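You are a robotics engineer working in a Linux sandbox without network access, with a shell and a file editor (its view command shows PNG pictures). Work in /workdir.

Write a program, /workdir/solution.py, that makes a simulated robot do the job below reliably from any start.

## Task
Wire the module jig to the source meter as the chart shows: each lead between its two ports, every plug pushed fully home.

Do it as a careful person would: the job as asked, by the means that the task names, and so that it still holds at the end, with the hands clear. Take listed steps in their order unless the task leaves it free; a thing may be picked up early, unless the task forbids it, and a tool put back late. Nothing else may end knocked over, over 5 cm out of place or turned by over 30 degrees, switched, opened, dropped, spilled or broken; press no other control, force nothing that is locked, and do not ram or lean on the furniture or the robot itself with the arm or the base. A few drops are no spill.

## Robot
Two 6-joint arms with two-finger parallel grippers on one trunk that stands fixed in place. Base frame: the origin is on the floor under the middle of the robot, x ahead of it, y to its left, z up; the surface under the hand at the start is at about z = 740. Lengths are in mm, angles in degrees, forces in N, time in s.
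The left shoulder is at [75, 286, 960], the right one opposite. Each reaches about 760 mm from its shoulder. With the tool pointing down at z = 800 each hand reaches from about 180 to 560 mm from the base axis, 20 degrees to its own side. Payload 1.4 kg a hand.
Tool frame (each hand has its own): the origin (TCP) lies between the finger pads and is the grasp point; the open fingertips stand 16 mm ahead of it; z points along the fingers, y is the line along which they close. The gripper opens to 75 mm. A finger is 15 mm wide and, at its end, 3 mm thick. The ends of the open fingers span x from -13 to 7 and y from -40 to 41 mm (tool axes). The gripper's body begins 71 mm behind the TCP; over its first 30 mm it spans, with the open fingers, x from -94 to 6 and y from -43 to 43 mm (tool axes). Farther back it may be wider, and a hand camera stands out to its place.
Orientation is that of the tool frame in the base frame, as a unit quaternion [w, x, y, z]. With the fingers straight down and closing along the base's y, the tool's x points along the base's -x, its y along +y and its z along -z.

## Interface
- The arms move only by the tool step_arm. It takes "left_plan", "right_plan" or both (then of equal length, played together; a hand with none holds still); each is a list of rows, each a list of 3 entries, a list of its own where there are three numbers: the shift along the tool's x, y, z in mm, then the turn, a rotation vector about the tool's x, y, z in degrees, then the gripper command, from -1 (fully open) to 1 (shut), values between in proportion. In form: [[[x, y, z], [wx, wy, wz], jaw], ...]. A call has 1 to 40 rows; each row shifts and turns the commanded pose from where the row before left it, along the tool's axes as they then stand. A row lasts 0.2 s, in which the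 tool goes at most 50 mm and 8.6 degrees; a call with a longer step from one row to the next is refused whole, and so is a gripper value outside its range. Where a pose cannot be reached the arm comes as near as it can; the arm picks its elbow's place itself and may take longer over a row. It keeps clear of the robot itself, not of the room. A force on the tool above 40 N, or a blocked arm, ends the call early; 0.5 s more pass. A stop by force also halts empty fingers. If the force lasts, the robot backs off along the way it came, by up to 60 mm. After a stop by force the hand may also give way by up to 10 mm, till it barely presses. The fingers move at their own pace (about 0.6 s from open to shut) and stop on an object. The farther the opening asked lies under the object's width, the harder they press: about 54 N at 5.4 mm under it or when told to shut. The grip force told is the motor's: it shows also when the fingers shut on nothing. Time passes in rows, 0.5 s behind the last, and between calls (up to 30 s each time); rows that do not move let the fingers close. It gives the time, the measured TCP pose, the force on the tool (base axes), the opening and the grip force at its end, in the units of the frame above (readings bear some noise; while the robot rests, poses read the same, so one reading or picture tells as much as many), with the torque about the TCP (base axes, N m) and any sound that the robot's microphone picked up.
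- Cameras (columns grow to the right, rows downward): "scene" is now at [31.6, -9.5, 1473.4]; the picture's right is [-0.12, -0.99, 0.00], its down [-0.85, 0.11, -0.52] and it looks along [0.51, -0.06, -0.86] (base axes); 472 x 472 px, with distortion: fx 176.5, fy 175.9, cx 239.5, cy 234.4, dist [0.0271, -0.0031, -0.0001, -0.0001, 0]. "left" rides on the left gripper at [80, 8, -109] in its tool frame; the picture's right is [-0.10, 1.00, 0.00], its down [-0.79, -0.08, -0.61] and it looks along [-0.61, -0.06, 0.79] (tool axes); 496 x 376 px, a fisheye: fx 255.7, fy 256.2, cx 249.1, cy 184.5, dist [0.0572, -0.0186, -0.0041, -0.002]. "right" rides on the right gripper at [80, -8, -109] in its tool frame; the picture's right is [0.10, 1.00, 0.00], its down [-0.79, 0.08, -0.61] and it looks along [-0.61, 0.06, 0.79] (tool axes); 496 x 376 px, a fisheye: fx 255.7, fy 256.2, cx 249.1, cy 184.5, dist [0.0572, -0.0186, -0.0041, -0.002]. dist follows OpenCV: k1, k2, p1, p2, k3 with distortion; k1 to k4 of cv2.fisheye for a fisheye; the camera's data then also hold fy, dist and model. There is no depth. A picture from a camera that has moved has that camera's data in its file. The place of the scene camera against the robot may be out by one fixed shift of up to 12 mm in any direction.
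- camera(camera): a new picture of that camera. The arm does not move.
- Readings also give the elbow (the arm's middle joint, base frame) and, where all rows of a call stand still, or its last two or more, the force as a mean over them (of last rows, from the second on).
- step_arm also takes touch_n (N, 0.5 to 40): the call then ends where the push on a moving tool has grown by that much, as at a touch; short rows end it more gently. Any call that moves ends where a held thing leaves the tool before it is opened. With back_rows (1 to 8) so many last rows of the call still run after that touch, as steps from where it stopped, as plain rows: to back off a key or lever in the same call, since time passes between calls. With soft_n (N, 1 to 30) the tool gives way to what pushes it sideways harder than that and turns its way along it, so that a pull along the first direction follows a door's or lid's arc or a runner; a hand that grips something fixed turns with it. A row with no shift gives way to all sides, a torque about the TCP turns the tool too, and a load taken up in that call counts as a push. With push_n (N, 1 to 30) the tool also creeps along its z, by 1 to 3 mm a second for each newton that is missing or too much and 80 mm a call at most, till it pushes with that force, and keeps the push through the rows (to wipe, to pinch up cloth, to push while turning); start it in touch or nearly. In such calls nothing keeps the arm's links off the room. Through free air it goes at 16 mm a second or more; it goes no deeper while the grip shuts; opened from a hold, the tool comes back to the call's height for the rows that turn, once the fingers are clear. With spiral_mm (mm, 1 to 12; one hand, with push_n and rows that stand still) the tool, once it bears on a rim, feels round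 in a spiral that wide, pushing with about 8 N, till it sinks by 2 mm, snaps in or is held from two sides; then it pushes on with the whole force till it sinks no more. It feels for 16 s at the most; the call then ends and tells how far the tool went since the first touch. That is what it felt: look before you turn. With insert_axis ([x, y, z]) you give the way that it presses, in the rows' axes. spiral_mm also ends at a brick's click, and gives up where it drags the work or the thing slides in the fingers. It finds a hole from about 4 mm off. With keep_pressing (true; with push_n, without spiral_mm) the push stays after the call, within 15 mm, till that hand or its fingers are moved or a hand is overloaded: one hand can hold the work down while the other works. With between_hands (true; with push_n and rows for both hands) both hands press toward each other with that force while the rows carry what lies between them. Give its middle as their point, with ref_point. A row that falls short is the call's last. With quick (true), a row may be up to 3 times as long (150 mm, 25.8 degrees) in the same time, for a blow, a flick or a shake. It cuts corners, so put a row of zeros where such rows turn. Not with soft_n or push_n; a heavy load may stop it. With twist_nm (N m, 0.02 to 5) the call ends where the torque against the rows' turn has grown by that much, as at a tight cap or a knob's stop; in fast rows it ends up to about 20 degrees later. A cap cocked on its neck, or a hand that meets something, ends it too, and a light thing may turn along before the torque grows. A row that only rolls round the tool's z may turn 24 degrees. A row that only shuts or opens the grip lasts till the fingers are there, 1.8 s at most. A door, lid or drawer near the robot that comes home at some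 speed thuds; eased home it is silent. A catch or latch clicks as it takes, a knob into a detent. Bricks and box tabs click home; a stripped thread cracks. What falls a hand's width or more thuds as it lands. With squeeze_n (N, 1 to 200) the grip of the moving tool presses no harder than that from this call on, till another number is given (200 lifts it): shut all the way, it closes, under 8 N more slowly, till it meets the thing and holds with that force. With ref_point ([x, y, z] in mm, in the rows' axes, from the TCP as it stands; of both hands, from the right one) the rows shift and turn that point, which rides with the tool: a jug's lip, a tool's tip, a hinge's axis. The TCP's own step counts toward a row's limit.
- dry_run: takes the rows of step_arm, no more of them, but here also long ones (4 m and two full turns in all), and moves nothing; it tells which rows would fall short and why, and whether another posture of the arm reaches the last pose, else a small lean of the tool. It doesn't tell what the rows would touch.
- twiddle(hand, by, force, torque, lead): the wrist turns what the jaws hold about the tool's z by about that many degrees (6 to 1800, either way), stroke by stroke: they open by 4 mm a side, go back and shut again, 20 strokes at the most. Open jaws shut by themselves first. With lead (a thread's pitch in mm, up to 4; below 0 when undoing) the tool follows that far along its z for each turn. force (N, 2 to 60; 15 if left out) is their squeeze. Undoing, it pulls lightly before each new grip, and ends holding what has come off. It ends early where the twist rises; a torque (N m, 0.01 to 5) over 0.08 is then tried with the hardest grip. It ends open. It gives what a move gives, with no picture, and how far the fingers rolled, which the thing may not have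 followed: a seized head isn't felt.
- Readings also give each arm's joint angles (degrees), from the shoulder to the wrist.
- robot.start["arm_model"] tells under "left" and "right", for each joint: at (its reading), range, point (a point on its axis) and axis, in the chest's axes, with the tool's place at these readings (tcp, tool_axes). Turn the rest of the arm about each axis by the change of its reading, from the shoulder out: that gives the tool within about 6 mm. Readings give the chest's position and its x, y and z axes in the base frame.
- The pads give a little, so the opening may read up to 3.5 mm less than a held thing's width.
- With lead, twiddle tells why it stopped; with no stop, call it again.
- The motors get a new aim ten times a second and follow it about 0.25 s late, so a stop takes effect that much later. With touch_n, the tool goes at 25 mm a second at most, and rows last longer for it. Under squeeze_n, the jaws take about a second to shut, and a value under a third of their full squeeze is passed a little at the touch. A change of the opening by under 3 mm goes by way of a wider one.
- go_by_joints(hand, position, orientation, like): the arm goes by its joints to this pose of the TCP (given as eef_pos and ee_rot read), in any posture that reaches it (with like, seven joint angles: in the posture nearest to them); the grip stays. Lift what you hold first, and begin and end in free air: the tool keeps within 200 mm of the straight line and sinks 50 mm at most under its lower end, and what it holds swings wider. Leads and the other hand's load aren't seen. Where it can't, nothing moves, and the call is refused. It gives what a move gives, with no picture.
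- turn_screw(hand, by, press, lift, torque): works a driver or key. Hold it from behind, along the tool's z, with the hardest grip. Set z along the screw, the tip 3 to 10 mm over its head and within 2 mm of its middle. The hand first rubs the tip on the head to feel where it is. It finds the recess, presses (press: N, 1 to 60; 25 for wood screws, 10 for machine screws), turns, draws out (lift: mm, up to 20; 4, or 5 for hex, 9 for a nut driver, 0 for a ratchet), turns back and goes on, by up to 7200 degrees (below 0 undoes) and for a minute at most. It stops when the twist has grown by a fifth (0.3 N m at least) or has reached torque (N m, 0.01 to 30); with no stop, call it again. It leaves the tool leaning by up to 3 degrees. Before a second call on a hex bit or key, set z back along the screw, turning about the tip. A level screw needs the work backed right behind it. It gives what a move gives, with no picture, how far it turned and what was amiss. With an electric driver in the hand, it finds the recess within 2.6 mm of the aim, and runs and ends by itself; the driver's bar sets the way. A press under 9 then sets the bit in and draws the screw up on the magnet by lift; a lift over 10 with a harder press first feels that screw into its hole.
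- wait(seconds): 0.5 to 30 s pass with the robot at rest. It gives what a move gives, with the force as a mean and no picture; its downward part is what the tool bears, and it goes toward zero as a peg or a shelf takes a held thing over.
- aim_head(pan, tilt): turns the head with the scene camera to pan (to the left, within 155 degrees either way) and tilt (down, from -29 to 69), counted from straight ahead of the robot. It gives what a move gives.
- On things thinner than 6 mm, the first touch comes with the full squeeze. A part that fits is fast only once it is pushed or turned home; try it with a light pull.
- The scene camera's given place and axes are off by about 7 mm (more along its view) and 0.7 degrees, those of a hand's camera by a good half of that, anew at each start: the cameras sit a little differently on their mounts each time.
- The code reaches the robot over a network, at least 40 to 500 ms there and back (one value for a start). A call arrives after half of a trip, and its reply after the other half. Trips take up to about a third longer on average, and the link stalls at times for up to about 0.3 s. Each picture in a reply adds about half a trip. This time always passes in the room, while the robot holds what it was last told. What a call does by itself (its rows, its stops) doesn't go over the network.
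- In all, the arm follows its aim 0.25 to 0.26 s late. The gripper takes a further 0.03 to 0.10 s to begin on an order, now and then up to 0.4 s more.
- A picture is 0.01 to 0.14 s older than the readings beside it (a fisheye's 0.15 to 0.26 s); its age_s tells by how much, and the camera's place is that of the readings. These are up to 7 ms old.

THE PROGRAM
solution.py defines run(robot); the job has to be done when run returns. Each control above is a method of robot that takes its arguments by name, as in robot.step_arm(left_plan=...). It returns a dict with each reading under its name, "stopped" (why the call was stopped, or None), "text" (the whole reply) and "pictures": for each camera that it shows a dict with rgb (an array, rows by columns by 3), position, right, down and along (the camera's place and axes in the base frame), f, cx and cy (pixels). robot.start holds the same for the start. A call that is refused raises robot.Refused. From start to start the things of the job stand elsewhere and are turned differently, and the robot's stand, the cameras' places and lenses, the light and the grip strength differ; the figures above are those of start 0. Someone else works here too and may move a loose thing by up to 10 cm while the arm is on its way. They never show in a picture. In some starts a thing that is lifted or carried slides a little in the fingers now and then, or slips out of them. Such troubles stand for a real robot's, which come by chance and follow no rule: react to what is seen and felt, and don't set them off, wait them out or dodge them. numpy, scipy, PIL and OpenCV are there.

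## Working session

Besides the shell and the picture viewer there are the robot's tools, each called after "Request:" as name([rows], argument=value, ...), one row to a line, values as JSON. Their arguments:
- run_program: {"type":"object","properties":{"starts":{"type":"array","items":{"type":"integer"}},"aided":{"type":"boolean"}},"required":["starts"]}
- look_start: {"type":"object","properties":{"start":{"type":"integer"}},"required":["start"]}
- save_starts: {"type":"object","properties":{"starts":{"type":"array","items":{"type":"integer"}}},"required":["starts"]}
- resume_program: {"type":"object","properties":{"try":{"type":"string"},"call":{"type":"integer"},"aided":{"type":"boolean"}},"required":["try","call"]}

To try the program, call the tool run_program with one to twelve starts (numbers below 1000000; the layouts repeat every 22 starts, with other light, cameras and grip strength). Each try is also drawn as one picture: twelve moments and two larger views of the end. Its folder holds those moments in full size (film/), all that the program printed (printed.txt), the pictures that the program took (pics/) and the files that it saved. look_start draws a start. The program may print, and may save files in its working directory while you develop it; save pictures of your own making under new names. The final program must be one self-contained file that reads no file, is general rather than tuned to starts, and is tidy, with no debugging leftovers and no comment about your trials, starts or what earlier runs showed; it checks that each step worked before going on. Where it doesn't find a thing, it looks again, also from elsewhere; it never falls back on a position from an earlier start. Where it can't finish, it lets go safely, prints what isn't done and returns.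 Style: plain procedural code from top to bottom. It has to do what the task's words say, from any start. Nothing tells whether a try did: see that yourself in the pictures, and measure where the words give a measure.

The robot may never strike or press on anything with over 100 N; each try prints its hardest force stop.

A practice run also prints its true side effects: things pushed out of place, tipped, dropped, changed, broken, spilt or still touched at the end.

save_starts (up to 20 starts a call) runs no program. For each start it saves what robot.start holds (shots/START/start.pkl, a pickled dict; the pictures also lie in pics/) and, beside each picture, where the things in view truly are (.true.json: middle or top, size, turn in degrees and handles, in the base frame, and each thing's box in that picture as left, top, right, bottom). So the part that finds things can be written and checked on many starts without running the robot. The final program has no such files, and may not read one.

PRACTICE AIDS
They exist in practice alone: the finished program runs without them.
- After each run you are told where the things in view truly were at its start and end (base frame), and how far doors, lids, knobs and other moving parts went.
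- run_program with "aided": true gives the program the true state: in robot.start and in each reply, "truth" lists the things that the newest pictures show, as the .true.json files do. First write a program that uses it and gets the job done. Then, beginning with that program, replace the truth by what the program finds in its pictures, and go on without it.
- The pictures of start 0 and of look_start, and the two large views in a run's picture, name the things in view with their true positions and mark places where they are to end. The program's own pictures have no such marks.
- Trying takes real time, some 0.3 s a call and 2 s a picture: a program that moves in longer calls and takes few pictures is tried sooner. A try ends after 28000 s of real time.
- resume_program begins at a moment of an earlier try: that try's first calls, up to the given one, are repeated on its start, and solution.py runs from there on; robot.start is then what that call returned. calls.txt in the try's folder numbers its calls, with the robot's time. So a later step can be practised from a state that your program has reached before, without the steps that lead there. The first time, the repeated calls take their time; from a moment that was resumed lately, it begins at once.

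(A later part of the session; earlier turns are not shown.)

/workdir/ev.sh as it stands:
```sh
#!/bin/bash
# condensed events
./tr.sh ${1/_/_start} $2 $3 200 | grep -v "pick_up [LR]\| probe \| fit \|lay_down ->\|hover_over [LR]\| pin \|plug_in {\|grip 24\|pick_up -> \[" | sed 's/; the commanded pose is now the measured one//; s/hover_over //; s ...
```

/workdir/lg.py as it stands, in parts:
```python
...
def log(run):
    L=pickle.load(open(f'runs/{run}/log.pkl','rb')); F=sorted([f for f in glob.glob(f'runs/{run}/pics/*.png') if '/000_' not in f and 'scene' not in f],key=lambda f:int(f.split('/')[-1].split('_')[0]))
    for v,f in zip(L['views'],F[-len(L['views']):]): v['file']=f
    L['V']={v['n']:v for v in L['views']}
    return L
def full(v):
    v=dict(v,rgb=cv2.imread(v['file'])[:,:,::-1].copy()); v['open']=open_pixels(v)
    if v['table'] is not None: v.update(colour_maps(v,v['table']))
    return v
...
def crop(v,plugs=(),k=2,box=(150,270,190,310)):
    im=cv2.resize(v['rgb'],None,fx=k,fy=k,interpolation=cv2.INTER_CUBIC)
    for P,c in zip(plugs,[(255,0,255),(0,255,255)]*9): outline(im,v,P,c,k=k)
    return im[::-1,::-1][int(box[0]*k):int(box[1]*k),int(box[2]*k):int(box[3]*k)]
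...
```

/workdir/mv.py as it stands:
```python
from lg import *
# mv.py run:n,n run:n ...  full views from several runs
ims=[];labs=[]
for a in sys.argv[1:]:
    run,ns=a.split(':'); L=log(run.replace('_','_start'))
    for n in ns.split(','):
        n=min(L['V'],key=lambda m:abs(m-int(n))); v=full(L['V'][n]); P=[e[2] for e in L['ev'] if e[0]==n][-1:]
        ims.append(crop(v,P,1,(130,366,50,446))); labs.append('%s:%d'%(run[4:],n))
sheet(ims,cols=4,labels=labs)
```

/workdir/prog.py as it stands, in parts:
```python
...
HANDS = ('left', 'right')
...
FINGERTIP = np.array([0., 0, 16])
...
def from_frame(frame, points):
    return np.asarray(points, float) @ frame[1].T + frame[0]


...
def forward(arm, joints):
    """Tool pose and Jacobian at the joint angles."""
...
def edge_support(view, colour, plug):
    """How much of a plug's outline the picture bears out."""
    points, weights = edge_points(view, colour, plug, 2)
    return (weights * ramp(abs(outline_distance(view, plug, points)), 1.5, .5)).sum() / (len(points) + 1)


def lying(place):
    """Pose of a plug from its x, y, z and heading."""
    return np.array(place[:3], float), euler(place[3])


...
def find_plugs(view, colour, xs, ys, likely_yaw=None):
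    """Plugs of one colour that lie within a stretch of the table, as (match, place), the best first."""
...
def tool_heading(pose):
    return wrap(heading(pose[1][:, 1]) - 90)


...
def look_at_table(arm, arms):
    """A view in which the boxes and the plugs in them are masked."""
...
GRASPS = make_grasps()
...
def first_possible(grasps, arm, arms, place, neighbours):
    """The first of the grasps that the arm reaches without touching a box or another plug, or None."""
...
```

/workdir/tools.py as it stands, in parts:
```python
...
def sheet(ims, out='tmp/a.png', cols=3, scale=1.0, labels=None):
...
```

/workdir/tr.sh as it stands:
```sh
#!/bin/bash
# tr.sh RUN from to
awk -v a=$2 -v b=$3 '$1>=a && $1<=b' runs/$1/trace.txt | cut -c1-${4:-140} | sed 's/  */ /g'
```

View /workdir/tmp/a.png

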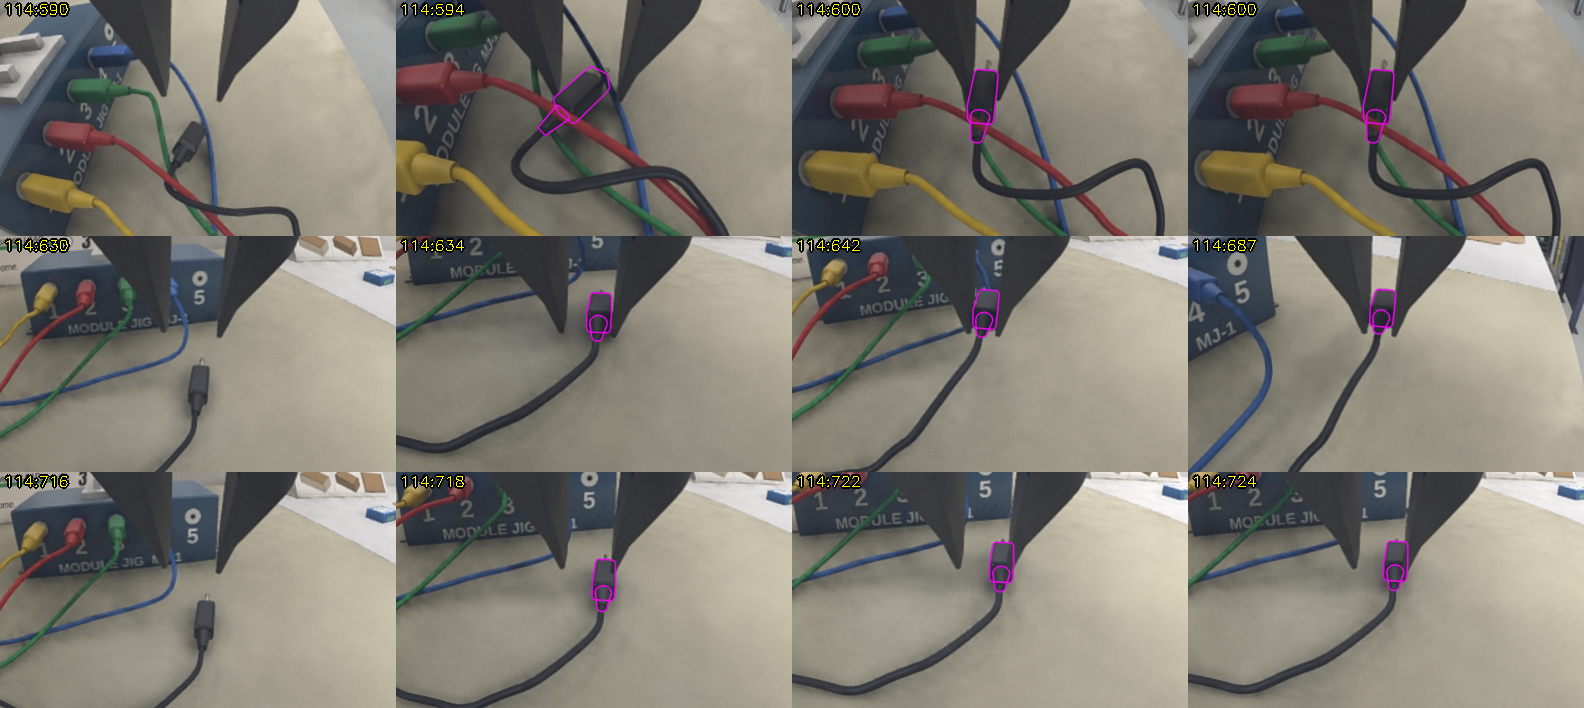

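```bash
cd /workdir && cat trace_tail.py | head -120; sed -n '598,606p' runs/022_start114/calls.txt | cut -c1-400; python - <<'E'
from lg import *
L=log('022_start114')
print(L.keys()); print(type(L['calls']), len(L['calls']))
for c in L['calls']:
    if isinstance(c,(tuple,list)) and c[0] in (599,601,602,603): print(c)
E
```

```text
import pickle as _pk, re as _re, traceback as _tb
np.set_printoptions(precision=1,suppress=True,linewidth=220)
_L={'calls':[],'n':0,'truth':None,'views':[],'d':0,'ev':[],'t':0}
def _s(x):
    if isinstance(x,np.ndarray): return '['+' '.join('%.1f'%v for v in x.ravel())+']' if x.size<12 else '..'
    if isinstance(x,(float,np.floating)): return '%.2f'%x
    if isinstance(x,dict): return x['hand'][0].upper() if 'hand' in x else '#%s'%x.get('n') if 'rgb' in x else '{'+' '.join(_s(v) for v in x.values())+'}'
    if isinstance(x,(list,tuple)): return '('+' '.join(_s(v) for v in x)+')'
    return '' if callable(x) else str(x)
_F=[]
def _p(*a): _F.append('%d '%_L['n']+' '*_L['d']+' '.join(_s(x) for x in a))
def _true(colour,near):
    T=_L['truth'] or []; P=[t for t in T if t['name']==colour+' plug']; K=[t['corners'] for t in T if t['name']==colour+' lead']
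    if not P: return None
    t=min(P,key=lambda t:np.linalg.norm(np.array(t['centre'])-near[:3])); c=np.array(t['centre'],float); y=0
    if K: K=np.array(K[0]); y=heading(c-K[np.argmin(abs(np.linalg.norm((K-c)[:,:2],axis=1)-31))])
    return np.r_[c,y,t['tilt']]
class _R:
    def __init__(s,r): s.r=r; s.start=r.start; s.Refused=r.Refused
    def __getattr__(s,name):
        def f(**k):
            o=getattr(s.r,name)(**k); _L['n']+=1; _L['t']=o.get('time',_L['t'])
            if name=='camera': _L['truth']=o.get('truth')
            _L['calls'].append((name,k,dict(o,pictures={c:{a:b for a,b in p.items() if a!='rgb'} for c,p in o['pictures'].items()})))
            x=[l for l in o['text'].split('\n') if _re.search('heard|leant|short|slid|slip',l)]
            if name!='camera' and (o['stopped'] or x): _p('!!',str(o['stopped'])[:160],str(x)[:160])
            return o
        return f
def _wrap(name,post=None,pre=False):
    if name not in globals(): return
    f=globals()[name]
    def g(*a,**k):
        if pre: _p(name,*[x for x in a if not isinstance(x,list)],'t=%d'%_L['t'])
        _L['d']+=pre; o=f(*a,**k); _L['d']-=pre
        if post: post(o,*a,**{x:y for x,y in k.items() if x=='to_socket'})
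        else: _p(name,'->',o)
        return o
    globals()[name]=g
def _look(v,arm):
    v['n']=_L['n']; _L['views'].append({k:x for k,x in v.items() if k not in COLOURS+('rgb','open','logs','bare')}|{'hand':arm['hand'],'table':arm.get('table'),'truth':_L['truth']})
    _L.setdefault('arms',{})[arm['hand']]={k:x for k,x in arm.items() if k not in('robot','overview','reply')}
def _edges(o,views,colour,pose_of,*a):
    if _L['d'] and not {'measure_hold','sight','find_plugs'}&{f.name for f in _tb.extract_stack()}:
        P=pose_of(o); _L['ev'].append((views[-1]['n'],colour,P)); t=_true(colour,P[0])
        _p('fit',len(views),o,match(views[-1],colour,P),*([] if t is None else ['err',(P[0]-t[:3])@euler(heading(P[1][:,0])),'tilt',int(t[4])]),'tipz',from_frame(views[-1]['tool'],[5,0,16])[2])
def _follow(o,arm,cmds,*a):
    _L.setdefault('fo',[]).append((_L['n'],arm['hand'],[f.name for f in _tb.extract_stack()[-5:-2]],np.array(cmds),arm['joints'],o))
    if _L.get('in'): _p('  tool',into_frame(arm['box'],tool_pose(arm)[0]),np.degrees(rotvec(tool_pose(arm)[1]@tool_turn(0,32).T)),width(arm),np.array(arm['reply'][arm['hand']+'_force']))
_wrap('look',_look); _wrap('fit_edges',_edges)
_wrap('grip',lambda o,arm,w:_p('grip',w,width(arm),arm['reply'][arm['hand']+'_finger_force']))
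_wrap('calibrate_camera',lambda o,arm:_p('cam',o,arm['mount'][0]))
_wrap('fit_arm_and_box',lambda o,arm,v:_p('cal',len(v),np.degrees(arm['offsets']),arm['box'][0],heading(arm['box'][1][:,0]),np.array([np.linalg.norm(project(posed(arm,w),from_frame(arm['box'],SOCKETS))-w['row'],axis=1).max() for w in v])) if len(v)>5 else 0)
_wrap('survey',lambda o,*a:_p('survey',*['%s-%s%s'%(p['arm']['hand'][0],p['colour'][:3],str(p['place'][[0,1,3]].round().astype(int).tolist()).replace(' ','')) for p in o]))
_wrap('follow',_follow)
for _n in ('hover_over','pick_up','plug_in','lay_down','push_home','press_all','pick_up_cable','hoist'): _wrap(_n,pre=True)
_wrap('read_chart'); _wrap('inspect',lambda o,arm,d:_p('inspect',arm,*[x for c in o for x in (c,np.array(o[c]))])); _wrap('sight',lambda o,job,*a:_p('pin',pin(job),'hold',job['hold'],'drift',job['drift'][1:],_true(job['colour'],tool_pose(job['arm'])[0]))); _wrap('push',lambda o,job,d,f,*a:_p('push',max(f,key=abs),pin(job),np.array(job['arm']['reply'][job['arm']['hand']+'_force']))); _wrap('next_probe',lambda o,m:(_p('probe',o,m[-1:]),_L.__setitem__('np',len(m)+1))); _wrap('measure_hold',lambda o,v,c,*a:(_L['ev'].append((v['n'],c,chain(v['tool'],in_hand(o)))),_p('hold',o,match(v,c,_L['ev'][-1][2]),_true(c,_L['ev'][-1][2][0])))); _wrap('renew_command',lambda o,arm:_p('renew',arm['reply']['text'][:200],arm['command'][0])); _wrap('read_meter'); _wrap('digit_scores',lambda o,*a:_p('digits',None if o is None else (o.argmax(1),100*o.max(1))))
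def _sum(o,plug,plugs,arms,to_socket=1):
    a=plug['arm']; _L['sum'].append('%s%s%s%d@%d'%(a['hand'][0].upper(),plug['colour'][:3],'+' if plug['colour'] in a['filled'] else '-' if to_socket else '~',_L.pop('np',0),_L['n']))
_L['sum']=[]; _L['sn']={}; _wrap('serve',_sum); _wrap('fetch_by_cable',lambda o,a,A,c,P:_L['sum'].append('%s%sT@%d'%(a['hand'][0].upper(),c[:3],_L['n'])))
def _final():
    T=_L['truth']
    if not T: return ''
    return ' '.join('%s(%d,%d,%d)'%(t['name'][:3],*t['centre']) for t in T if t['name'].endswith('plug') and not (abs(t['centre'][2]-796)<2 and min(abs(t['centre'][0]-x) for x in (475,525))<.6))
_pi=plug_in
def plug_in(*a):
    _L['in']=_L.get('verbose',0); o=_pi(*a); _L['in']=0; return o
_run=run
def run(robot):
    try: r=_R(robot); _run(r); r.camera(camera='scene')
    except Exception: print(_tb.format_exc())
    _pk.dump(dict(_L,start=robot.start),open('log.pkl','wb')); open('trace.txt','w').write('\n'.join(_F)+'\n'); print(' '.join(_L['sum']),'t=%d cpu=%d'%(_L['t'],__import__('time').process_time()),'OUT:',_final())
598 1207.3 s step_arm
599 1209.0 s step_arm
600 1209.0 s camera
601 1213.6 s step_arm
602 1215.0 s step_arm
603 1216.8 s step_arm
604 1220.4 s step_arm
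605 1221.8 s step_arm
606 1227.4 s step_arm
dict_keys(['calls', 'n', 'truth', 'views', 'd', 'ev', 't', 'sum', 'sn', 'fo', 'arms', 'in', 'start', 'V'])
<class 'list'> 853
```

```bash
cd /workdir && python - <<'E'
from lg import *
L=log('022_start114')
arm=dict(L['arms']['right'])
for n in (599,601,602,603,604):
    name,k,o=L['calls'][n-1]
    print(n,name,len(k.get('right_plan',[])),o['right_eef_pos'],o['right_force'],o['right_joint angles'],o['right_elbow'])
print(L['calls'][600][2]['text'][:700])
for f in L['fo']:
    if f[0]==601:
        for i,c in enumerate(f[3]):
            t=forward(arm,c+arm['offsets'])[0]; print(i,t[0],from_frame(t,FINGERTIP),round(tool_heading(t)),np.degrees(c))
    if f[0] in(595,602,639,640,644,725):
        print(f[0],np.degrees(f[3][-1]-f[4]))
print(arm['box'])
E
```

```text
599 step_arm 5 [465.1, -169.0, 789.5] [0.0, 1.2, -2.7] [16.6, 36.4, 0.0, 101.4, 37.2, 100.1, 115.0] [228.9, -250.1, 1173.0]
601 step_arm 30 [453.0, -303.9, 804.9] [0.9, -0.4, -0.1] [-4.5, 30.2, 0.0, 107.7, 32.6, 95.4, 76.9] [211.9, -311.9, 1188.1]
602 step_arm 4 [453.4, -300.1, 805.7] [-0.3, -0.4, -0.4] [-4.5, 30.2, 0.0, 107.6, 32.6, 94.1, 77.3] [211.9, -311.9, 1188.1]
603 step_arm 6 [451.2, -287.0, 835.8] [-1.7, -0.2, -1.7] [-3.0, 26.4, 0.0, 105.7, 38.7, 93.4, 79.2] [196.9, -307.0, 1195.9]
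604 step_arm 0 [451.5, -286.9, 836.5] [0.5, -0.6, -1.9] [-2.9, 26.4, 0.0, 105.6, 38.8, 93.4, 79.2] [197.0, -307.1, 1197.0]
time: 1213.6
left_eef_pos: [411.6, 262.7, 927.9]
left_ee_rot: [0.043, 0.142, 0.989, -0.01]
left_force: [-0.2, 0.6, -0.2]
left_moment: [0.02, 0.01, 0.01]
left_width: 25.6
left_finger_force: 0.0
left_joint angles: [6.6, 23.7, 0.0, 87.0, 64.5, 88.7, -9.6]
left_elbow: [185.0, 285.0, 1202.2]
right_eef_pos: [453.0, -303.9, 804.9]
right_ee_rot: [0.094, 0.652, 0.752, 0.011]
right_force: [0.9, -0.4, -0.1]
right_moment: [-0.05, 0.01, 0.03]
right_width: 13.5
right_finger_force: 49.2
right_joint angles: [-4.5, 30.2, 0.0, 107.7, 32.6, 95.4, 76.9]
right_elbow: [211.9, -311.9, 1188.1]
right joints allow a turn about the tool's z of: [30.0, -200.0]
chest position: [-0.1, 0.1, 960.1]
chest axes: [[1.0, -0.00
595 [-0.  -0.3 -0.1  0.2  0.   0. ]
0 [ 466.1 -170.8  795.3] [ 468.8 -173.4  779.7] -95 [ 16.9  35.1 102.1  36.5  99.7 115. ]
1 [ 450.2 -167.3  796.1] [ 452.9 -169.8  780.5] -94 [ 17.9  32.4 106.6  34.5  99.4 115. ]
2 [ 440.8 -167.3  795.9] [ 443.5 -169.7  780.3] -94 [ 18.2  30.8 109.3  33.4  99.3 115. ]
3 [ 434.9 -167.3  795.8] [ 437.7 -169.7  780.2] -94 [ 18.5  29.9 110.9  32.8  99.2 115. ]
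4 [ 435.3 -194.5  786.7] [ 437.  -198.   771.2] -93 [ 15.5  32.8 107.7  37.3 101.4 112.1]
5 [ 433.5 -211.2  787.6] [ 434.6 -215.   772.1] -92 [ 13.4  33.2 106.5  39.7 102.3 108.3]
6 [ 431.6 -227.8  788.6] [ 432.3 -232.   773.1] -90 [ 11.4  33.7 105.2  41.9 103.3 104.6]
7 [ 430.2 -240.6  789.3] [ 430.5 -245.1  773.9] -89 [  9.9  34.2 104.2  43.6 104.2 101.8]
8 [ 429.3 -248.5  789.7] [ 429.4 -253.3  774.4] -88 [  9.   34.5 103.5  44.6 104.8 100.1]
9 [ 428.7 -253.5  790. ] [ 428.7 -258.4  774.7] -88 [  8.4  34.7 103.1  45.2 105.2  99.1]
10 [ 429.1 -272.4  799.3] [ 429.7 -277.2  784. ] -86 [  5.5  31.2 106.5  41.8 105.3  94.6]
11 [ 428.4 -291.4  799.9] [ 429.1 -296.2  784.6] -85 [  2.6  30.5 107.6  40.2 105.3  90.1]
12 [ 427.7 -307.1  800.4] [ 428.6 -311.6  785.1] -83 [ -0.4  29.9 108.4  38.6 104.1  85.6]
13 [ 427.2 -326.1  801.1] [ 428.2 -330.6  785.7] -82 [ -3.3  29.5 108.9  37.2 104.   81. ]
14 [ 426.8 -340.7  801.6] [ 427.9 -345.3  786.3] -81 [ -5.6  29.3 109.1  36.2 103.7  77.6]
15 [ 426.6 -349.9  801.9] [ 427.7 -354.4  786.6] -80 [ -7.   29.3 109.1  35.6 103.6  75.4]
16 [ 439.7 -357.4  810.1] [ 441.4 -362.   794.9] -80 [ -7.9  29.2 107.1  35.3 103.5  74.1]
17 [ 418.5 -354.5  772.6] [ 419.  -358.9  757.2] -80 [ -7.9  33.6 110.   32.6 103.5  74.1]
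18 [ 418.3 -354.4  764. ] [ 418.8 -358.9  748.6] -80 [ -7.9  34.8 110.4  30.9 103.5  74.1]
19 [ 418.1 -354.4  758.6] [ 418.6 -358.8  743.3] -80 [ -7.9  35.6 110.7  29.9 103.5  74.1]
20 [ 426.4 -340.6  772.6] [ 427.6 -345.3  757.4] -80 [ -5.1  32.8 111.5  29.7 104.7  77. ]
21 [ 425.2 -333.7  771.4] [ 426.4 -338.5  756.2] -80 [ -4.   32.8 112.   29.6 104.8  78.1]
22 [ 424.4 -329.4  770.7] [ 425.6 -334.2  755.4] -80 [ -3.4  32.7 112.3  29.6 104.8  78.8]
23 [ 423.9 -326.7  770.2] [ 425.1 -331.5  755. ] -80 [ -3.   32.7 112.4  29.6 104.9  79.2]
24 [ 423.6 -325.   769.9] [ 424.8 -329.8  754.7] -80 [ -2.7  32.7 112.5  29.6 104.9  79.5]
25 [ 423.4 -324.   769.7] [ 424.7 -328.8  754.5] -80 [ -2.5  32.7 112.6  29.6 104.9  79.7]
26 [ 423.3 -323.3  769.6] [ 424.5 -328.1  754.4] -80 [ -2.4  32.7 112.6  29.6 104.9  79.8]
27 [ 423.2 -322.6  769.5] [ 424.4 -327.4  754.3] -80 [ -2.3  32.7 112.7  29.5 104.9  79.9]
28 [ 423.1 -321.9  769.4] [ 424.3 -326.7  754.1] -80 [ -2.2  32.7 112.7  29.5 104.9  80. ]
29 [ 423.1 -321.9  769.4] [ 424.3 -326.7  754.1] -80 [ -2.2  32.7 112.7  29.5 104.9  80. ]
602 [ 0.  -0.2 -0.1 -0.   1.3 -0.4]
639 [-0.2 -0.1 -0.  -0.1  0.7 -0.9]
640 [-0.2 -0.2 -0.1  0.   0.2 -1.1]
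644 [-0.2 -0.1 -0.1 -0.1  1.2 -0.2]
725 [-0.7  0.  -0.  -1.1  0.4 -1.6]
(array([ 542.1, -196.1,  795.6]), array([[ 1.,  0.,  0.],
       [-0.,  1., -0.],
       [-0.,  0.,  1.]]))
```

```bash
cd /workdir && ls runs/022_start114 runs/022_start114/film; ls runs/022_start114/pics | awk -F_ '$1>=595 && $1<=612'
```

```text
runs/022_start114:
calls.txt
film
film.png
log.pkl
pics
printed.txt
solution.py
trace.txt

runs/022_start114/film:
00_0s.png
01_49s.png
02_92s.png
03_165s.png
04_278s.png
05_405s.png
06_629s.png
07_826s.png
08_1026s.png
09_1265s.png
10_1479s.png
11_1702s.png
595_left.json
595_left.png
597_right.json
597_right.png
601_left.json
601_left.png
603_right.json
603_right.png
```

```bash
cd /workdir && grep -c renew runs/*/trace.txt | grep -v ':0'; grep -h "force on the tool\|blocked" runs/0{18,19,20,21,22}*/trace.txt | cut -c1-150; cat dev.py | head -40; python - <<'E'
from lg import *
for run,hand,n0 in (('022_start110','right',183),('022_start126','right',58),('022_start126','left',321),('022_start114','right',160),('022_start114','right',601)):
    L=log(run)
    F=[(f[0],np.degrees(f[3][-1]-f[4])) for f in L['fo'] if f[1]==hand and 'go_to_lookout' in f[2] and f[5]]
    print(run,hand,n0)
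    for n,d in F:
        if n0-70<n<n0+80: print('  ',n,d)
E
```

```text
runs/015_start0/trace.txt:2
runs/015_start1/trace.txt:2
runs/015_start10/trace.txt:3
runs/015_start3/trace.txt:2
runs/016_start0/trace.txt:2
runs/016_start1/trace.txt:2
runs/016_start19/trace.txt:2
runs/016_start3/trace.txt:2
runs/018_start11/trace.txt:1
runs/018_start4/trace.txt:4
runs/020_start4/trace.txt:9
467  !! stopped in row 10 (right hand): the arm was blocked; the commanded pose is now the measured one []
247  !! stopped in row 10 (right hand): the arm was blocked; the commanded pose is now the measured one []
167  !! stopped in row 10 (right hand): the arm was blocked; the commanded pose is now the measured one []
104  !! stopped in row 35 (left hand): the arm was blocked (hand on something outside); the commanded pose is now the measured one []
119  !! stopped in row 11 (right hand): the arm was blocked; the commanded pose is now the measured one ['heard: snap']
492  !! stopped in row 10 (right hand): the arm was blocked; the commanded pose is now the measured one ['heard: snap']
74  !! stopped in row 10 (right hand): the arm was blocked; the commanded pose is now the measured one ['heard: snap']
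236  !! stopped in row 10 (right hand): the arm was blocked; the commanded pose is now the measured one ['heard: snap']
704  !! stopped in row 2 (right hand): the force on the tool passed its limit at 43 N (the readings are from after the stop); the commanded pose is no
445  !! stopped in row 10 (left hand): the arm was blocked; the commanded pose is now the measured one ['heard: snap']
385  !! stopped in row 10 (right hand): the arm was blocked; the commanded pose is now the measured one ['heard: snap']
601  !! stopped in row 18 (right hand): the force on the tool passed its limit at 61 N (the readings are from after the stop); the commanded pose is n
import numpy as np, time, pickle, os
from kin import *
from geo import *
np.set_printoptions(precision=1,suppress=True,linewidth=200)
H=['left','right']
S={}
BAND=np.radians([.42,1.15,.9,.9,.9,1.1]); BIAS=np.radians([0,-.18,.08,0,0,0])
def rows(p0, R0, p1, R1, jaw, v=30, w=7, hold=0):
    rv = Rot.from_matrix(R0.T @ R1).as_rotvec(degrees=True)
    n = int(max(1, np.ceil(np.linalg.norm(p1 - p0) / v), np.ceil(np.linalg.norm(rv) / w)))
    out = []; R = R0
    for i in range(n):
        out.append([(R.T @ (p1 - p0) / n).tolist(), (rv / n).tolist(), jaw])
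        R = R @ Rot.from_rotvec(rv / n, degrees=True).as_matrix()
    return out + [[[0,0,0],[0,0,0],jaw]] * hold
def init(robot):
    r=robot.start
    S.update(robot=robot,r=r,M={h:make_model(r,h) for h in H},cmd={h:pose(r,h) for h in H},jaw={h:-1 for h in H},log=[])
def step(h,plan,**kw):
    S['r']=r=S['robot'].step_arm(**{h+'_plan':plan},**kw)
    if r['stopped'] and 'measured one' in r['stopped']: S['cmd'][h]=pose(r,h)
    S['log'].append((h,plan,kw,dict(S['cmd']),r))
    return r
def mv(h,p,R,width=None,v=30,hold=0,comp=True,**kw):
    p=np.array(p,float); m=S['M'][h]
    if width is not None: S['jaw'][h]=1-width/37.5
    q0=joints(m,S['r'],h); q=ik(m,p,R,q0)
    pc,Rc=fk(m,q+BIAS+BAND*np.sign(q-q0))[:2] if comp else (p,R)
    plan=rows(*S['cmd'][h],pc,Rc,S['jaw'][h],v=v,hold=hold)
    S['cmd'][h]=(pc,Rc)
    r=step(h,plan,**kw)
    p1,R1=pose(r,h)
    print(h,p,'err',p1-p,np.degrees(rotvec(R1@R.T)),'F',r[h+'_force'],r[h+'_width'],r[h+'_finger_force'],r['stopped'])
def grip(h,width,**kw):
    S['jaw'][h]=1-width/37.5
    r=step(h,[[[0,0,0],[0,0,0],S['jaw'][h]]]*2,**kw)
    print('grip',width,r[h+'_width'],r[h+'_finger_force'],r['stopped'])
def pic(h):
    r=S['robot'].camera(camera=h)
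    S['log'].append(('pic',h,r,S['r']))
022_start110 right 183
   123 [-0.  -1.4 -1.3  1.   0.1  0. ]
   124 [-0.4 -0.5 -1.5  1.1 -0.7 -0.6]
   192 [-0.5 -2.1  1.2  0.3 -0.6 -0.6]
   193 [-0.7 -1.1  0.6  0.8 -0.9 -1. ]
   210 [-0.  -1.5 -1.   0.5  0.   0.1]
   211 [-0.7 -0.7 -1.4  0.7 -0.9 -0.9]
   244 [-0.  -1.3 -1.3  0.9  0.1  0.1]
   245 [-0.5 -0.8 -1.2  0.6 -0.8 -0.3]
022_start126 right 58
   41 [-0.2 -1.  -1.   0.8 -0.6 -0.5]
   45 [-0.1 -0.8  0.5  1.  -0.3 -0.3]
   73 [-0.  -1.2 -1.4  1.3  0.1  0.1]
   74 [-0.3 -0.9  0.3  0.9 -0.5 -0.4]
022_start126 left 321
   255 [-0.  -1.6 -0.3  0.6  0.   0.1]
   256 [ 0.4 -1.2  0.9  0.7 -0.8  0.8]
   329 [-0.  -1.2 -1.4  1.  -0.1  0.1]
   330 [ 0.2 -1.2 -0.8  0.5 -0.7 -0.9]
   369 [-0.1 -1.4 -1.2  1.2  0.1  0. ]
   370 [ 0.3 -0.9 -1.4  1.1 -0.8  0.4]
   396 [-0.  -1.3 -1.3  0.9  0.   0. ]
   397 [ 0.3 -1.2 -1.2  0.8 -0.7  0.5]
022_start114 right 160
   100 [ 0.  -1.6 -1.5  1.3  0.   0.1]
   101 [-0.4 -0.9  0.1  0.8 -0.7 -0.3]
   148 [ 0.1 -1.4 -1.2  1.   0.1 -0. ]
   149 [ 0.3 -1.  -1.5  1.  -0.7 -0.6]
   180 [-0.4 -1.  -1.1  0.6 -0.7 -0.8]
   233 [-0.  -1.5 -1.2  1.3  0.1 -0. ]
   234 [-0.4 -1.1 -1.1  0.8 -0.5 -0.6]
022_start114 right 601
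   539 [-0.3  1.4 -1.7  1.   0.5 -0.8]
   545 [ 0.5  1.2 -1.   0.5  0.9  0.6]
   560 [ 0.3  1.4 -1.3  0.8 -0.6  0.2]
   562 [-0.2 -1.2  1.1 -0.7  0.8 -0.8]
   577 [ 0.2 -1.4 -1.   0.7  0.1  0.1]
   578 [-0.4 -0.9 -1.3  0.7 -0.4 -1. ]
   584 [-0.   1.3 -1.3  0.8 -0.1 -0.4]
   605 [ 0.  -1.3 -0.9  0.4  1.1 -0.2]
   606 [ 1.2 -1.1 -0.3  0.1  1.4 -0.6]
   611 [ 0.1  1.4 -1.3  0.4  2.7 -0.4]
   623 [ 0.1 -0.4 -0.6  0.1  1.4 -0.2]
   624 [ 0.8 -0.8 -0.6  0.   1.6 -0.3]
   646 [ 0.1 -1.1 -0.7  0.2  1.4  0. ]
   647 [ 1.3 -0.8 -0.7  0.3  1.6 -0.3]
   668 [-0.1 -1.6 -1.6  0.6  1.  -0.1]
   669 [ 1.   1.3 -0.8  0.2  2.4  0.4]
```

```bash
cd /workdir && grep -n "renew" runs/020_start4/trace.txt runs/018_start4/trace.txt runs/018_start11/trace.txt | cut -c1-60; grep -l "at 43 N" runs/*/trace.txt; python - <<'E'
from lg import *
for run in ('020_start4','018_start4','018_start11'):
    L=log(run)
    R=[(i+1,c[1]['hand']) for i,c in enumerate(L['calls']) if c[0]=='go_by_joints']
    for n0,hand in R[:3]+R[-1:]:
        k,o=L['calls'][n0-1][1:]
        print(run,hand,n0,np.array(o[hand+'_eef_pos'])-k['position'],o['stopped'],o['time']-L['calls'][n0-2][2]['time'])
    F=[(f[0],np.degrees(f[3][-1]-f[4])) for f in L['fo'] if f[1]==hand and 'go_to_lookout' in f[2] and f[5]]
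    for n,d in [x for x in F if x[0]>n0][:6]: print('  ',n,d)
print(o['text'][-300:])
E
```

```text
runs/020_start4/trace.txt:375:555  renew time: 1089.9
runs/020_start4/trace.txt:409:615 renew time: 1217.5
runs/020_start4/trace.txt:427:649 renew time: 1291.6
runs/020_start4/trace.txt:436:650 renew time: 1292.8
runs/020_start4/trace.txt:445:651 renew time: 1294.4
runs/020_start4/trace.txt:459:667  renew time: 1330.0
runs/020_start4/trace.txt:497:744 renew time: 1499.9
runs/020_start4/trace.txt:506:746 renew time: 1501.8
runs/020_start4/trace.txt:525:765 renew time: 1540.6
runs/018_start4/trace.txt:308:428  renew time: 902.1
runs/018_start4/trace.txt:319:430  renew time: 904.6
runs/018_start4/trace.txt:350:467  renew time: 994.1
runs/018_start4/trace.txt:361:469  renew time: 996.4
runs/018_start11/trace.txt:284:386  renew time: 711.2
runs/020_start4/trace.txt
020_start4 right 555 [1.3 0.5 0.6] None 0.900000000000091
020_start4 left 615 [ 0.2  0.3 -0.5] None 0.900000000000091
020_start4 left 649 [ 0.1  0.3 -0.4] None 0.8999999999998636
020_start4 left 765 [-0.2  0.2 -1.2] None 0.8999999999998636
   772 [-0.3  1.1 -1.   0.5 -0.3 -0.6]
   789 [ 0.3 -1.3  0.8  0.4  0.4  0.7]
018_start4 right 428 [ 0.4  0.7 -0.3] None 0.8000000000000682
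018_start4 right 430 [-0.1  0.1  0.2] None 0.8999999999999773
018_start4 right 467 [0.1 1.6 0.5] None 0.8999999999999773
018_start4 right 469 [0.1 0.  0.1] None 0.8999999999999773
   472 [-0.2  1.1 -1.3  0.8  0.3  0.6]
018_start11 right 386 [ 1.1  1.8 -0.2] None 0.7000000000000455
018_start11 right 386 [ 1.1  1.8 -0.2] None 0.7000000000000455
   387 [-0.6  0.7 -1.   0.7 -0.9 -0.8]
   415 [-0.  -1.4 -1.2  1.2 -0.1 -0. ]
   416 [ 0.2 -1.  -1.2  1.   0.3  0.3]
   470 [ 0.1 -1.4 -0.6  1.3  0.   0. ]
   471 [-0.6  0.  -0.2  2.2 -0.8 -0.9]
   483 [ 0.  -1.3 -1.   1.9 -0.   0.1]
t_moment: [0.01, -0.01, -0.01]
right_width: 28.1
right_finger_force: 0.0
right_joint angles: [70.3, 14.5, 0.0, 121.5, 52.9, 119.8, 106.2]
right_elbow: [89.1, -219.1, 1216.1]
chest position: [0.1, 0.1, 959.9]
chest axes: [[1.0, 0.0, 0.0], [0.0, 1.0, 0.0], [0.0, 0.0, 1.0]]
head pan, tilt: [-6.1, 60.4]
```

```bash
cd /workdir && cat runs/022_start114/printed.txt | cut -c1-400; ./ev.sh 022_114 40 290 170 | grep "survey\|lay_down"; python mv.py 022_114:136,154,186,238,286,288,290,292
```

```text
Not done: the black lead is not home in the jig.
Lgre+1@72 Ryel+1@99 Lbla+1@128 Rbla~0@147 Rred+1@179 Lblu+1@205 Rgre+1@232 Lred~0@253 Lyel+1@280 Rbla~0@302 Rblu+1@329 Rbla-0@337 RblaT@378 Rbla-0@387 Rbla-0@402 RblaT@443 Rbla-0@452 RblaT@493 Rbla-0@502 Lred+1@531 RblaT@575 Rbla-0@603 RblaT@622 Rbla-0@645 Rbla-0@667 Rbla-0@690 RblaT@708 Rbla-0@729 Rbla-0@750 Rbla-0@771 Rbla-0@792 Rbla-0@813 Rbla-0@834 RblaT@850 t=1702 cpu=143 OUT: 
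49 survey l-red[484,227,91] r-red[508,-298,270] l-yel[323,235,88] r-yel[325,-288,269] l-blu[447,221,87] r-blu[444,-303,268] l-bla[454,330,454] r-bla[491,-196,268] l-gre[3
78 survey l-red[485,229,92] r-red[509,-298,269] l-yel[324,236,88] r-yel[325,-288,268] l-blu[448,222,86] r-blu[445,-304,269] l-bla[455,330,95] r-bla[491,-196,268] r-gre[40
105 survey l-red[484,228,92] r-red[509,-298,269] l-yel[323,228,78] l-blu[447,222,87] r-blu[444,-304,269] l-bla[455,330,94] r-bla[491,-196,270] r-gre[400,-210,278]
134 survey l-red[483,228,91] r-red[509,-298,270] l-yel[323,228,77] l-blu[446,221,88] r-blu[444,-303,268] r-bla[483,-186,264] r-gre[400,-210,283]
144 lay_down R [9.4 -0.0 4.1 24.1] [405.2 -324.1 746.6 -80.0] t=270
153 survey l-red[484,227,92] r-red[509,-298,270] l-yel[323,227,77] l-blu[447,221,88] r-blu[445,-304,268] r-bla[401,-323,276] r-gre[400,-211,283]
184 survey l-red[485,223,105] l-yel[323,228,77] l-blu[446,221,88] r-blu[445,-303,269] r-bla[401,-322,274] r-gre[400,-211,283]
211 survey l-red[486,227,109] l-yel[323,229,77] r-blu[446,-279,273] r-bla[401,-323,275] r-gre[401,-211,283]
238 survey l-red[486,233,107] l-yel[323,228,76] r-blu[448,-281,266] r-bla[479,-244,188]
250 lay_down L [5.3 -0.1 0.4 18.8] [407.6 273.6 747.0 80.0] t=469
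259 survey l-red[405,279,80] l-yel[324,228,76] r-blu[448,-281,267] r-bla[472,-243,187]
286 survey l-red[405,279,80] r-blu[448,-281,267] r-bla[473,-244,187]
```

View /workdir/tmp/a.png

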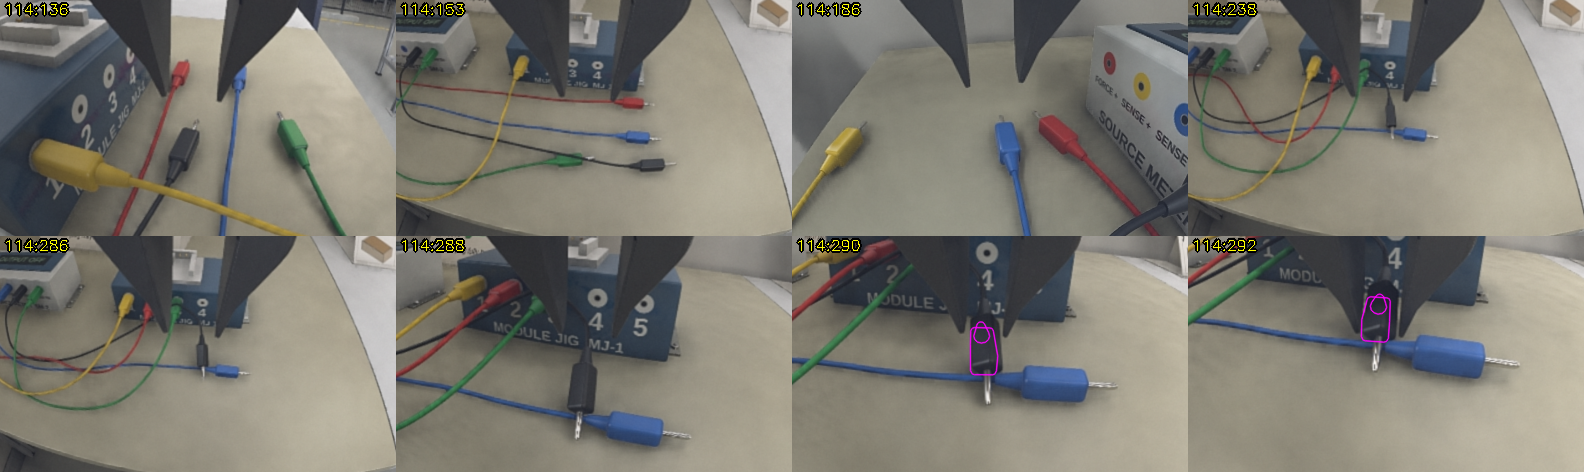

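```bash
cd /workdir && cat > t39.py <<'E'
from lg import *
import prog
run=sys.argv[1]; L=log(run); colour=sys.argv[2]
arms=[dict(L['arms'][h]) for h in HANDS]
ims=[]
for spec in sys.argv[3:]:
    n,x,y,a=map(float,spec.split(',')); v=full(L['V'][int(n)]); arm=arms[HANDS.index(v['hand'])]
    prog.look=lambda arm:dict(v,open=v['open'].copy())
    view=prog.look_at_table(arm,arms)
    R=find_plugs(view,colour,x+np.array([-50,50]),y+np.array([-50,50]),a)
    for s,p in R[:2]:
        g=first_possible(GRASPS,arm,arms,p,[])
        print(n,round(s,2),p,round(edge_support(view,colour,lying(p)),2),g)
    ims.append(crop(view,[lying(p) for s,p in R[:1]],2,(190,350,150,350)))
    w=dict(view,rgb=(np.dstack([view[colour],view[colour]*view['open'],view[colour]*view['open']])*255).astype(np.uint8))
    ims.append(crop(w,[],2,(190,350,150,350)))
sheet(ims,cols=4)
E
python t39.py 022_start114 black 337,477,-250,196 387,471,-244,245 452,458,-190,292 502,449,-191,254
```

```text
337.0 0.79 [ 479.5 -245.7  747.2  193.8] 0.41 None
387.0 0.46 [ 484.5 -211.4  746.8  250.5] 0.41 None
387.0 0.46 [ 475.4 -237.6  747.   257.2] 0.45 None
452.0 0.33 [ 463.2 -200.9  746.8  306.8] 0.31 {'yaw': 0, 'pitch': 32, 'roll': 10, 'shut': 7, 'kind': 'rear', 'along': -9.0, 'opening': 26.0, 'cost': 10.333333333333332}
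502.0 0.33 [ 445.9 -208.   746.8  258.3] 0.39 {'yaw': 30, 'pitch': 32, 'roll': 0, 'shut': 7, 'kind': 'rear', 'along': 2, 'opening': 33.5, 'cost': 30.0}
502.0 0.25 [ 440.1 -164.4  746.7  136. ] 0.37 {'yaw': -20, 'pitch': 20, 'roll': 0, 'shut': 7, 'kind': 'rear', 'along': 2, 'opening': 31.0, 'cost': 35.6}
```

View /workdir/tmp/a.png

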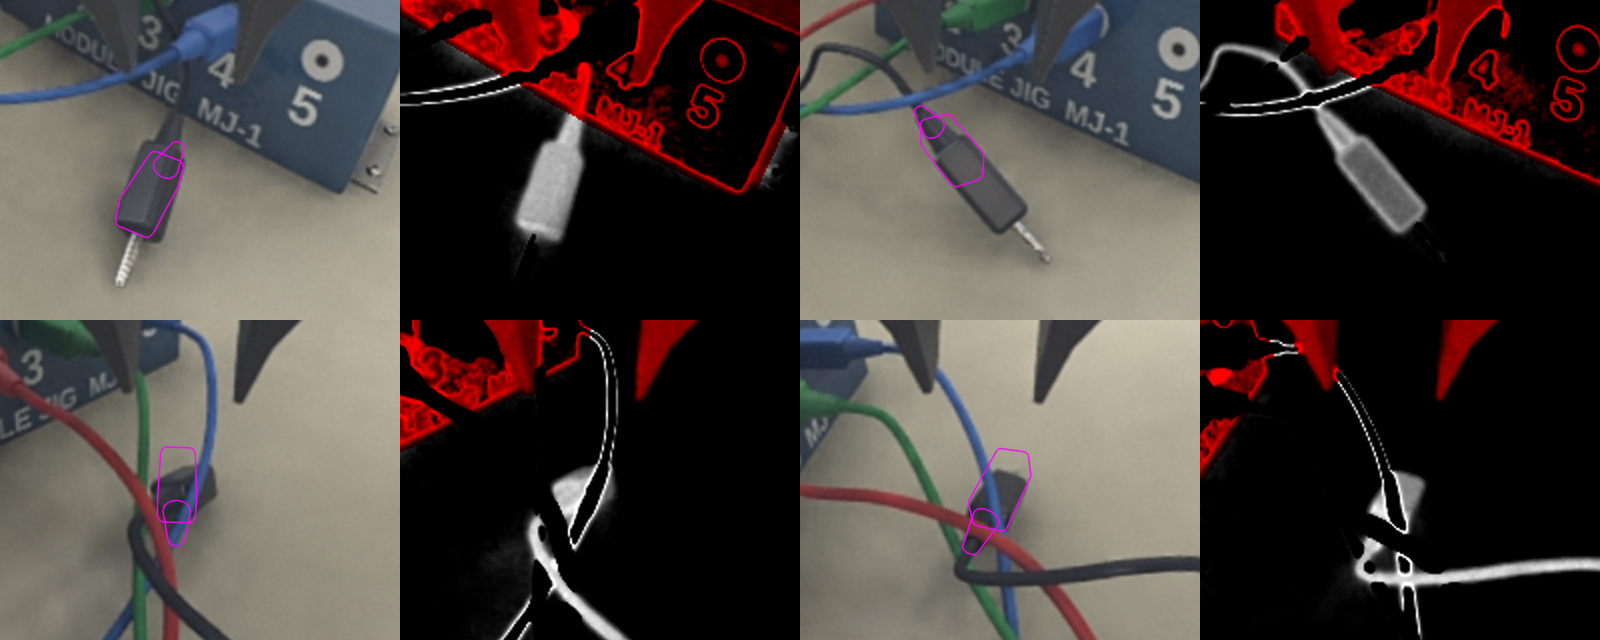

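```bash
cd /workdir && ./ev.sh 022_126 45 125 150 | grep -v "grip \(29\|18\|32\)"; echo; ./ev.sh 022_110 170 215 150| grep -v "grip \(29\|18\|32\)"; echo; ./ev.sh 022_127 245 268 150; python mv.py 022_126:57,59,88,91 022_110:180,182,200,202 022_127:256,258,260,262
```

```text
49 survey l-red[503,179,85] r-red[486,-330,268] l-yel[392,292,94] r-yel[511,-192,265] l-blu[459,178,85] r-blu[452,-332,271] l-bla[311,141,89] r-bla[32
51 -> ([511.4 -190.1 747.0 263.3] {20 32 10 7 rear 2 31.00 38.33} #51)
56 grip 15.20 15.20 2.20
58 !!  5 (right hand): the held thing left the tool []
59 grip 7 13.30 53.20
61 hold [4.5 0.1 -1.7 28.3] 0.67 None
68 push 3 [7.9 0.5 0.8] [-7.2 -1.7 0.4]
69 push 8 [15.3 0.3 1.9] [-10.6 -1.4 -1.2]
70 !! None ['heard: snap']
70 push 18 [19.2 0.6 0.6] [0.1 0.1 0.4]
70 plug_in -> home
78 survey l-red[503,181,86] r-red[486,-328,262] l-yel[393,276,97] l-blu[454,169,64] r-blu[451,-332,269] l-bla[312,141,90] r-bla[325,-371,270] l-gre[43
80 -> ([429.5 174.3 747.2 80.1] {0 32 -30 7 rear -9.00 26.00 51.00} #80)
85 grip 15.20 16.00 7.50
86 grip 26.00 26.10 0.00
88 grip 15.20 15.20 0.00
89 grip 7 6.20 0.00
90 pick_up -> None
98 survey l-red[502,180,86] r-red[486,-328,262] l-yel[392,275,96] l-blu[454,168,65] r-blu[452,-332,269] l-bla[311,140,89] r-bla[326,-372,270] l-gre[43
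100 pick_up_cable L green [407.8 65.7 747.0 80.0] {-10 32 0 3 cone 0 17 140.00} t=198
106 grip 3 5.50 12.90
106 pick_up_cable -> True
106 hoist L [500.5 -243.2 795.5] t=213
108 hoist -> None
116 survey l-red[505,181,100] r-red[486,-326,266] l-yel[392,278,98] l-blu[479,76,9] r-blu[449,-286,298] l-bla[312,142,89] r-bla[325,-372,270] l-gre[46
118 -> ([462.2 106.3 747.1 24.3] {0 32 0 7 rear -9.00 26.00 0.00} #118)
123 grip 15.20 15.20 0.00
124 grip 7 13.70 44.30

176 survey l-red[402,243,74] r-red[432,-253,265] l-yel[341,261,85] l-blu[477,227,95] r-blu[409,-245,289] r-bla[354,-321,273] r-gre[386,-341,274]
178 -> ([427.7 -251.1 747.1 263.5] {0 32 -20 7 rear -9.00 26.00 27.33} #178)
183 !!  4 (right hand): the held thing left the tool []
184 grip 15.20 15.70 5.30
185 grip 26.00 25.60 0.00
187 grip 15.20 15.70 0.10
188 grip 7 7.40 0.00
189 pick_up -> None
197 survey l-red[402,242,73] r-red[429,-254,268] l-yel[341,261,85] l-blu[477,227,95] r-blu[409,-245,288] r-bla[354,-319,273] r-gre[387,-340,275]
199 -> ([426.0 -252.5 747.1 266.8] {0 32 0 4.50 cone -24 17 130.00} #199)
204 grip 15.20 15.70 0.10
205 grip 4.50 8.30 36.20
206 lay_down R [22.2 0.0 4.3 32.0] [458.3 -266.2 746.8 -80.0] t=401
208 grip 19.00 19.20 0.10
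215 survey l-red[400,240,89] r-red[461,-270,281] l-yel[341,261,85] l-blu[477,227,95] r-blu[409,-247,286] r-bla[354,-321,273] r-gre[387,-341,275]

250 survey l-red[428,281,83] l-yel[281,214,76] r-blu[364,-287,266] r-bla[319,-285,271] r-gre[343,-183,236]
252 -> ([339.9 -186.2 747.2 235.2] {30 12 -20 7 rear 2 33.50 107.33} #252)
257 grip 15.20 15.50 0.20
260 grip 7 13.60 45.40
262 hold [8.6 0.3 -1.2 9.4] 0.71 None
262 lay_down R [8.6 0.3 -1.2 9.4] [401.6 -295.1 746.8 -80.0] t=584
```

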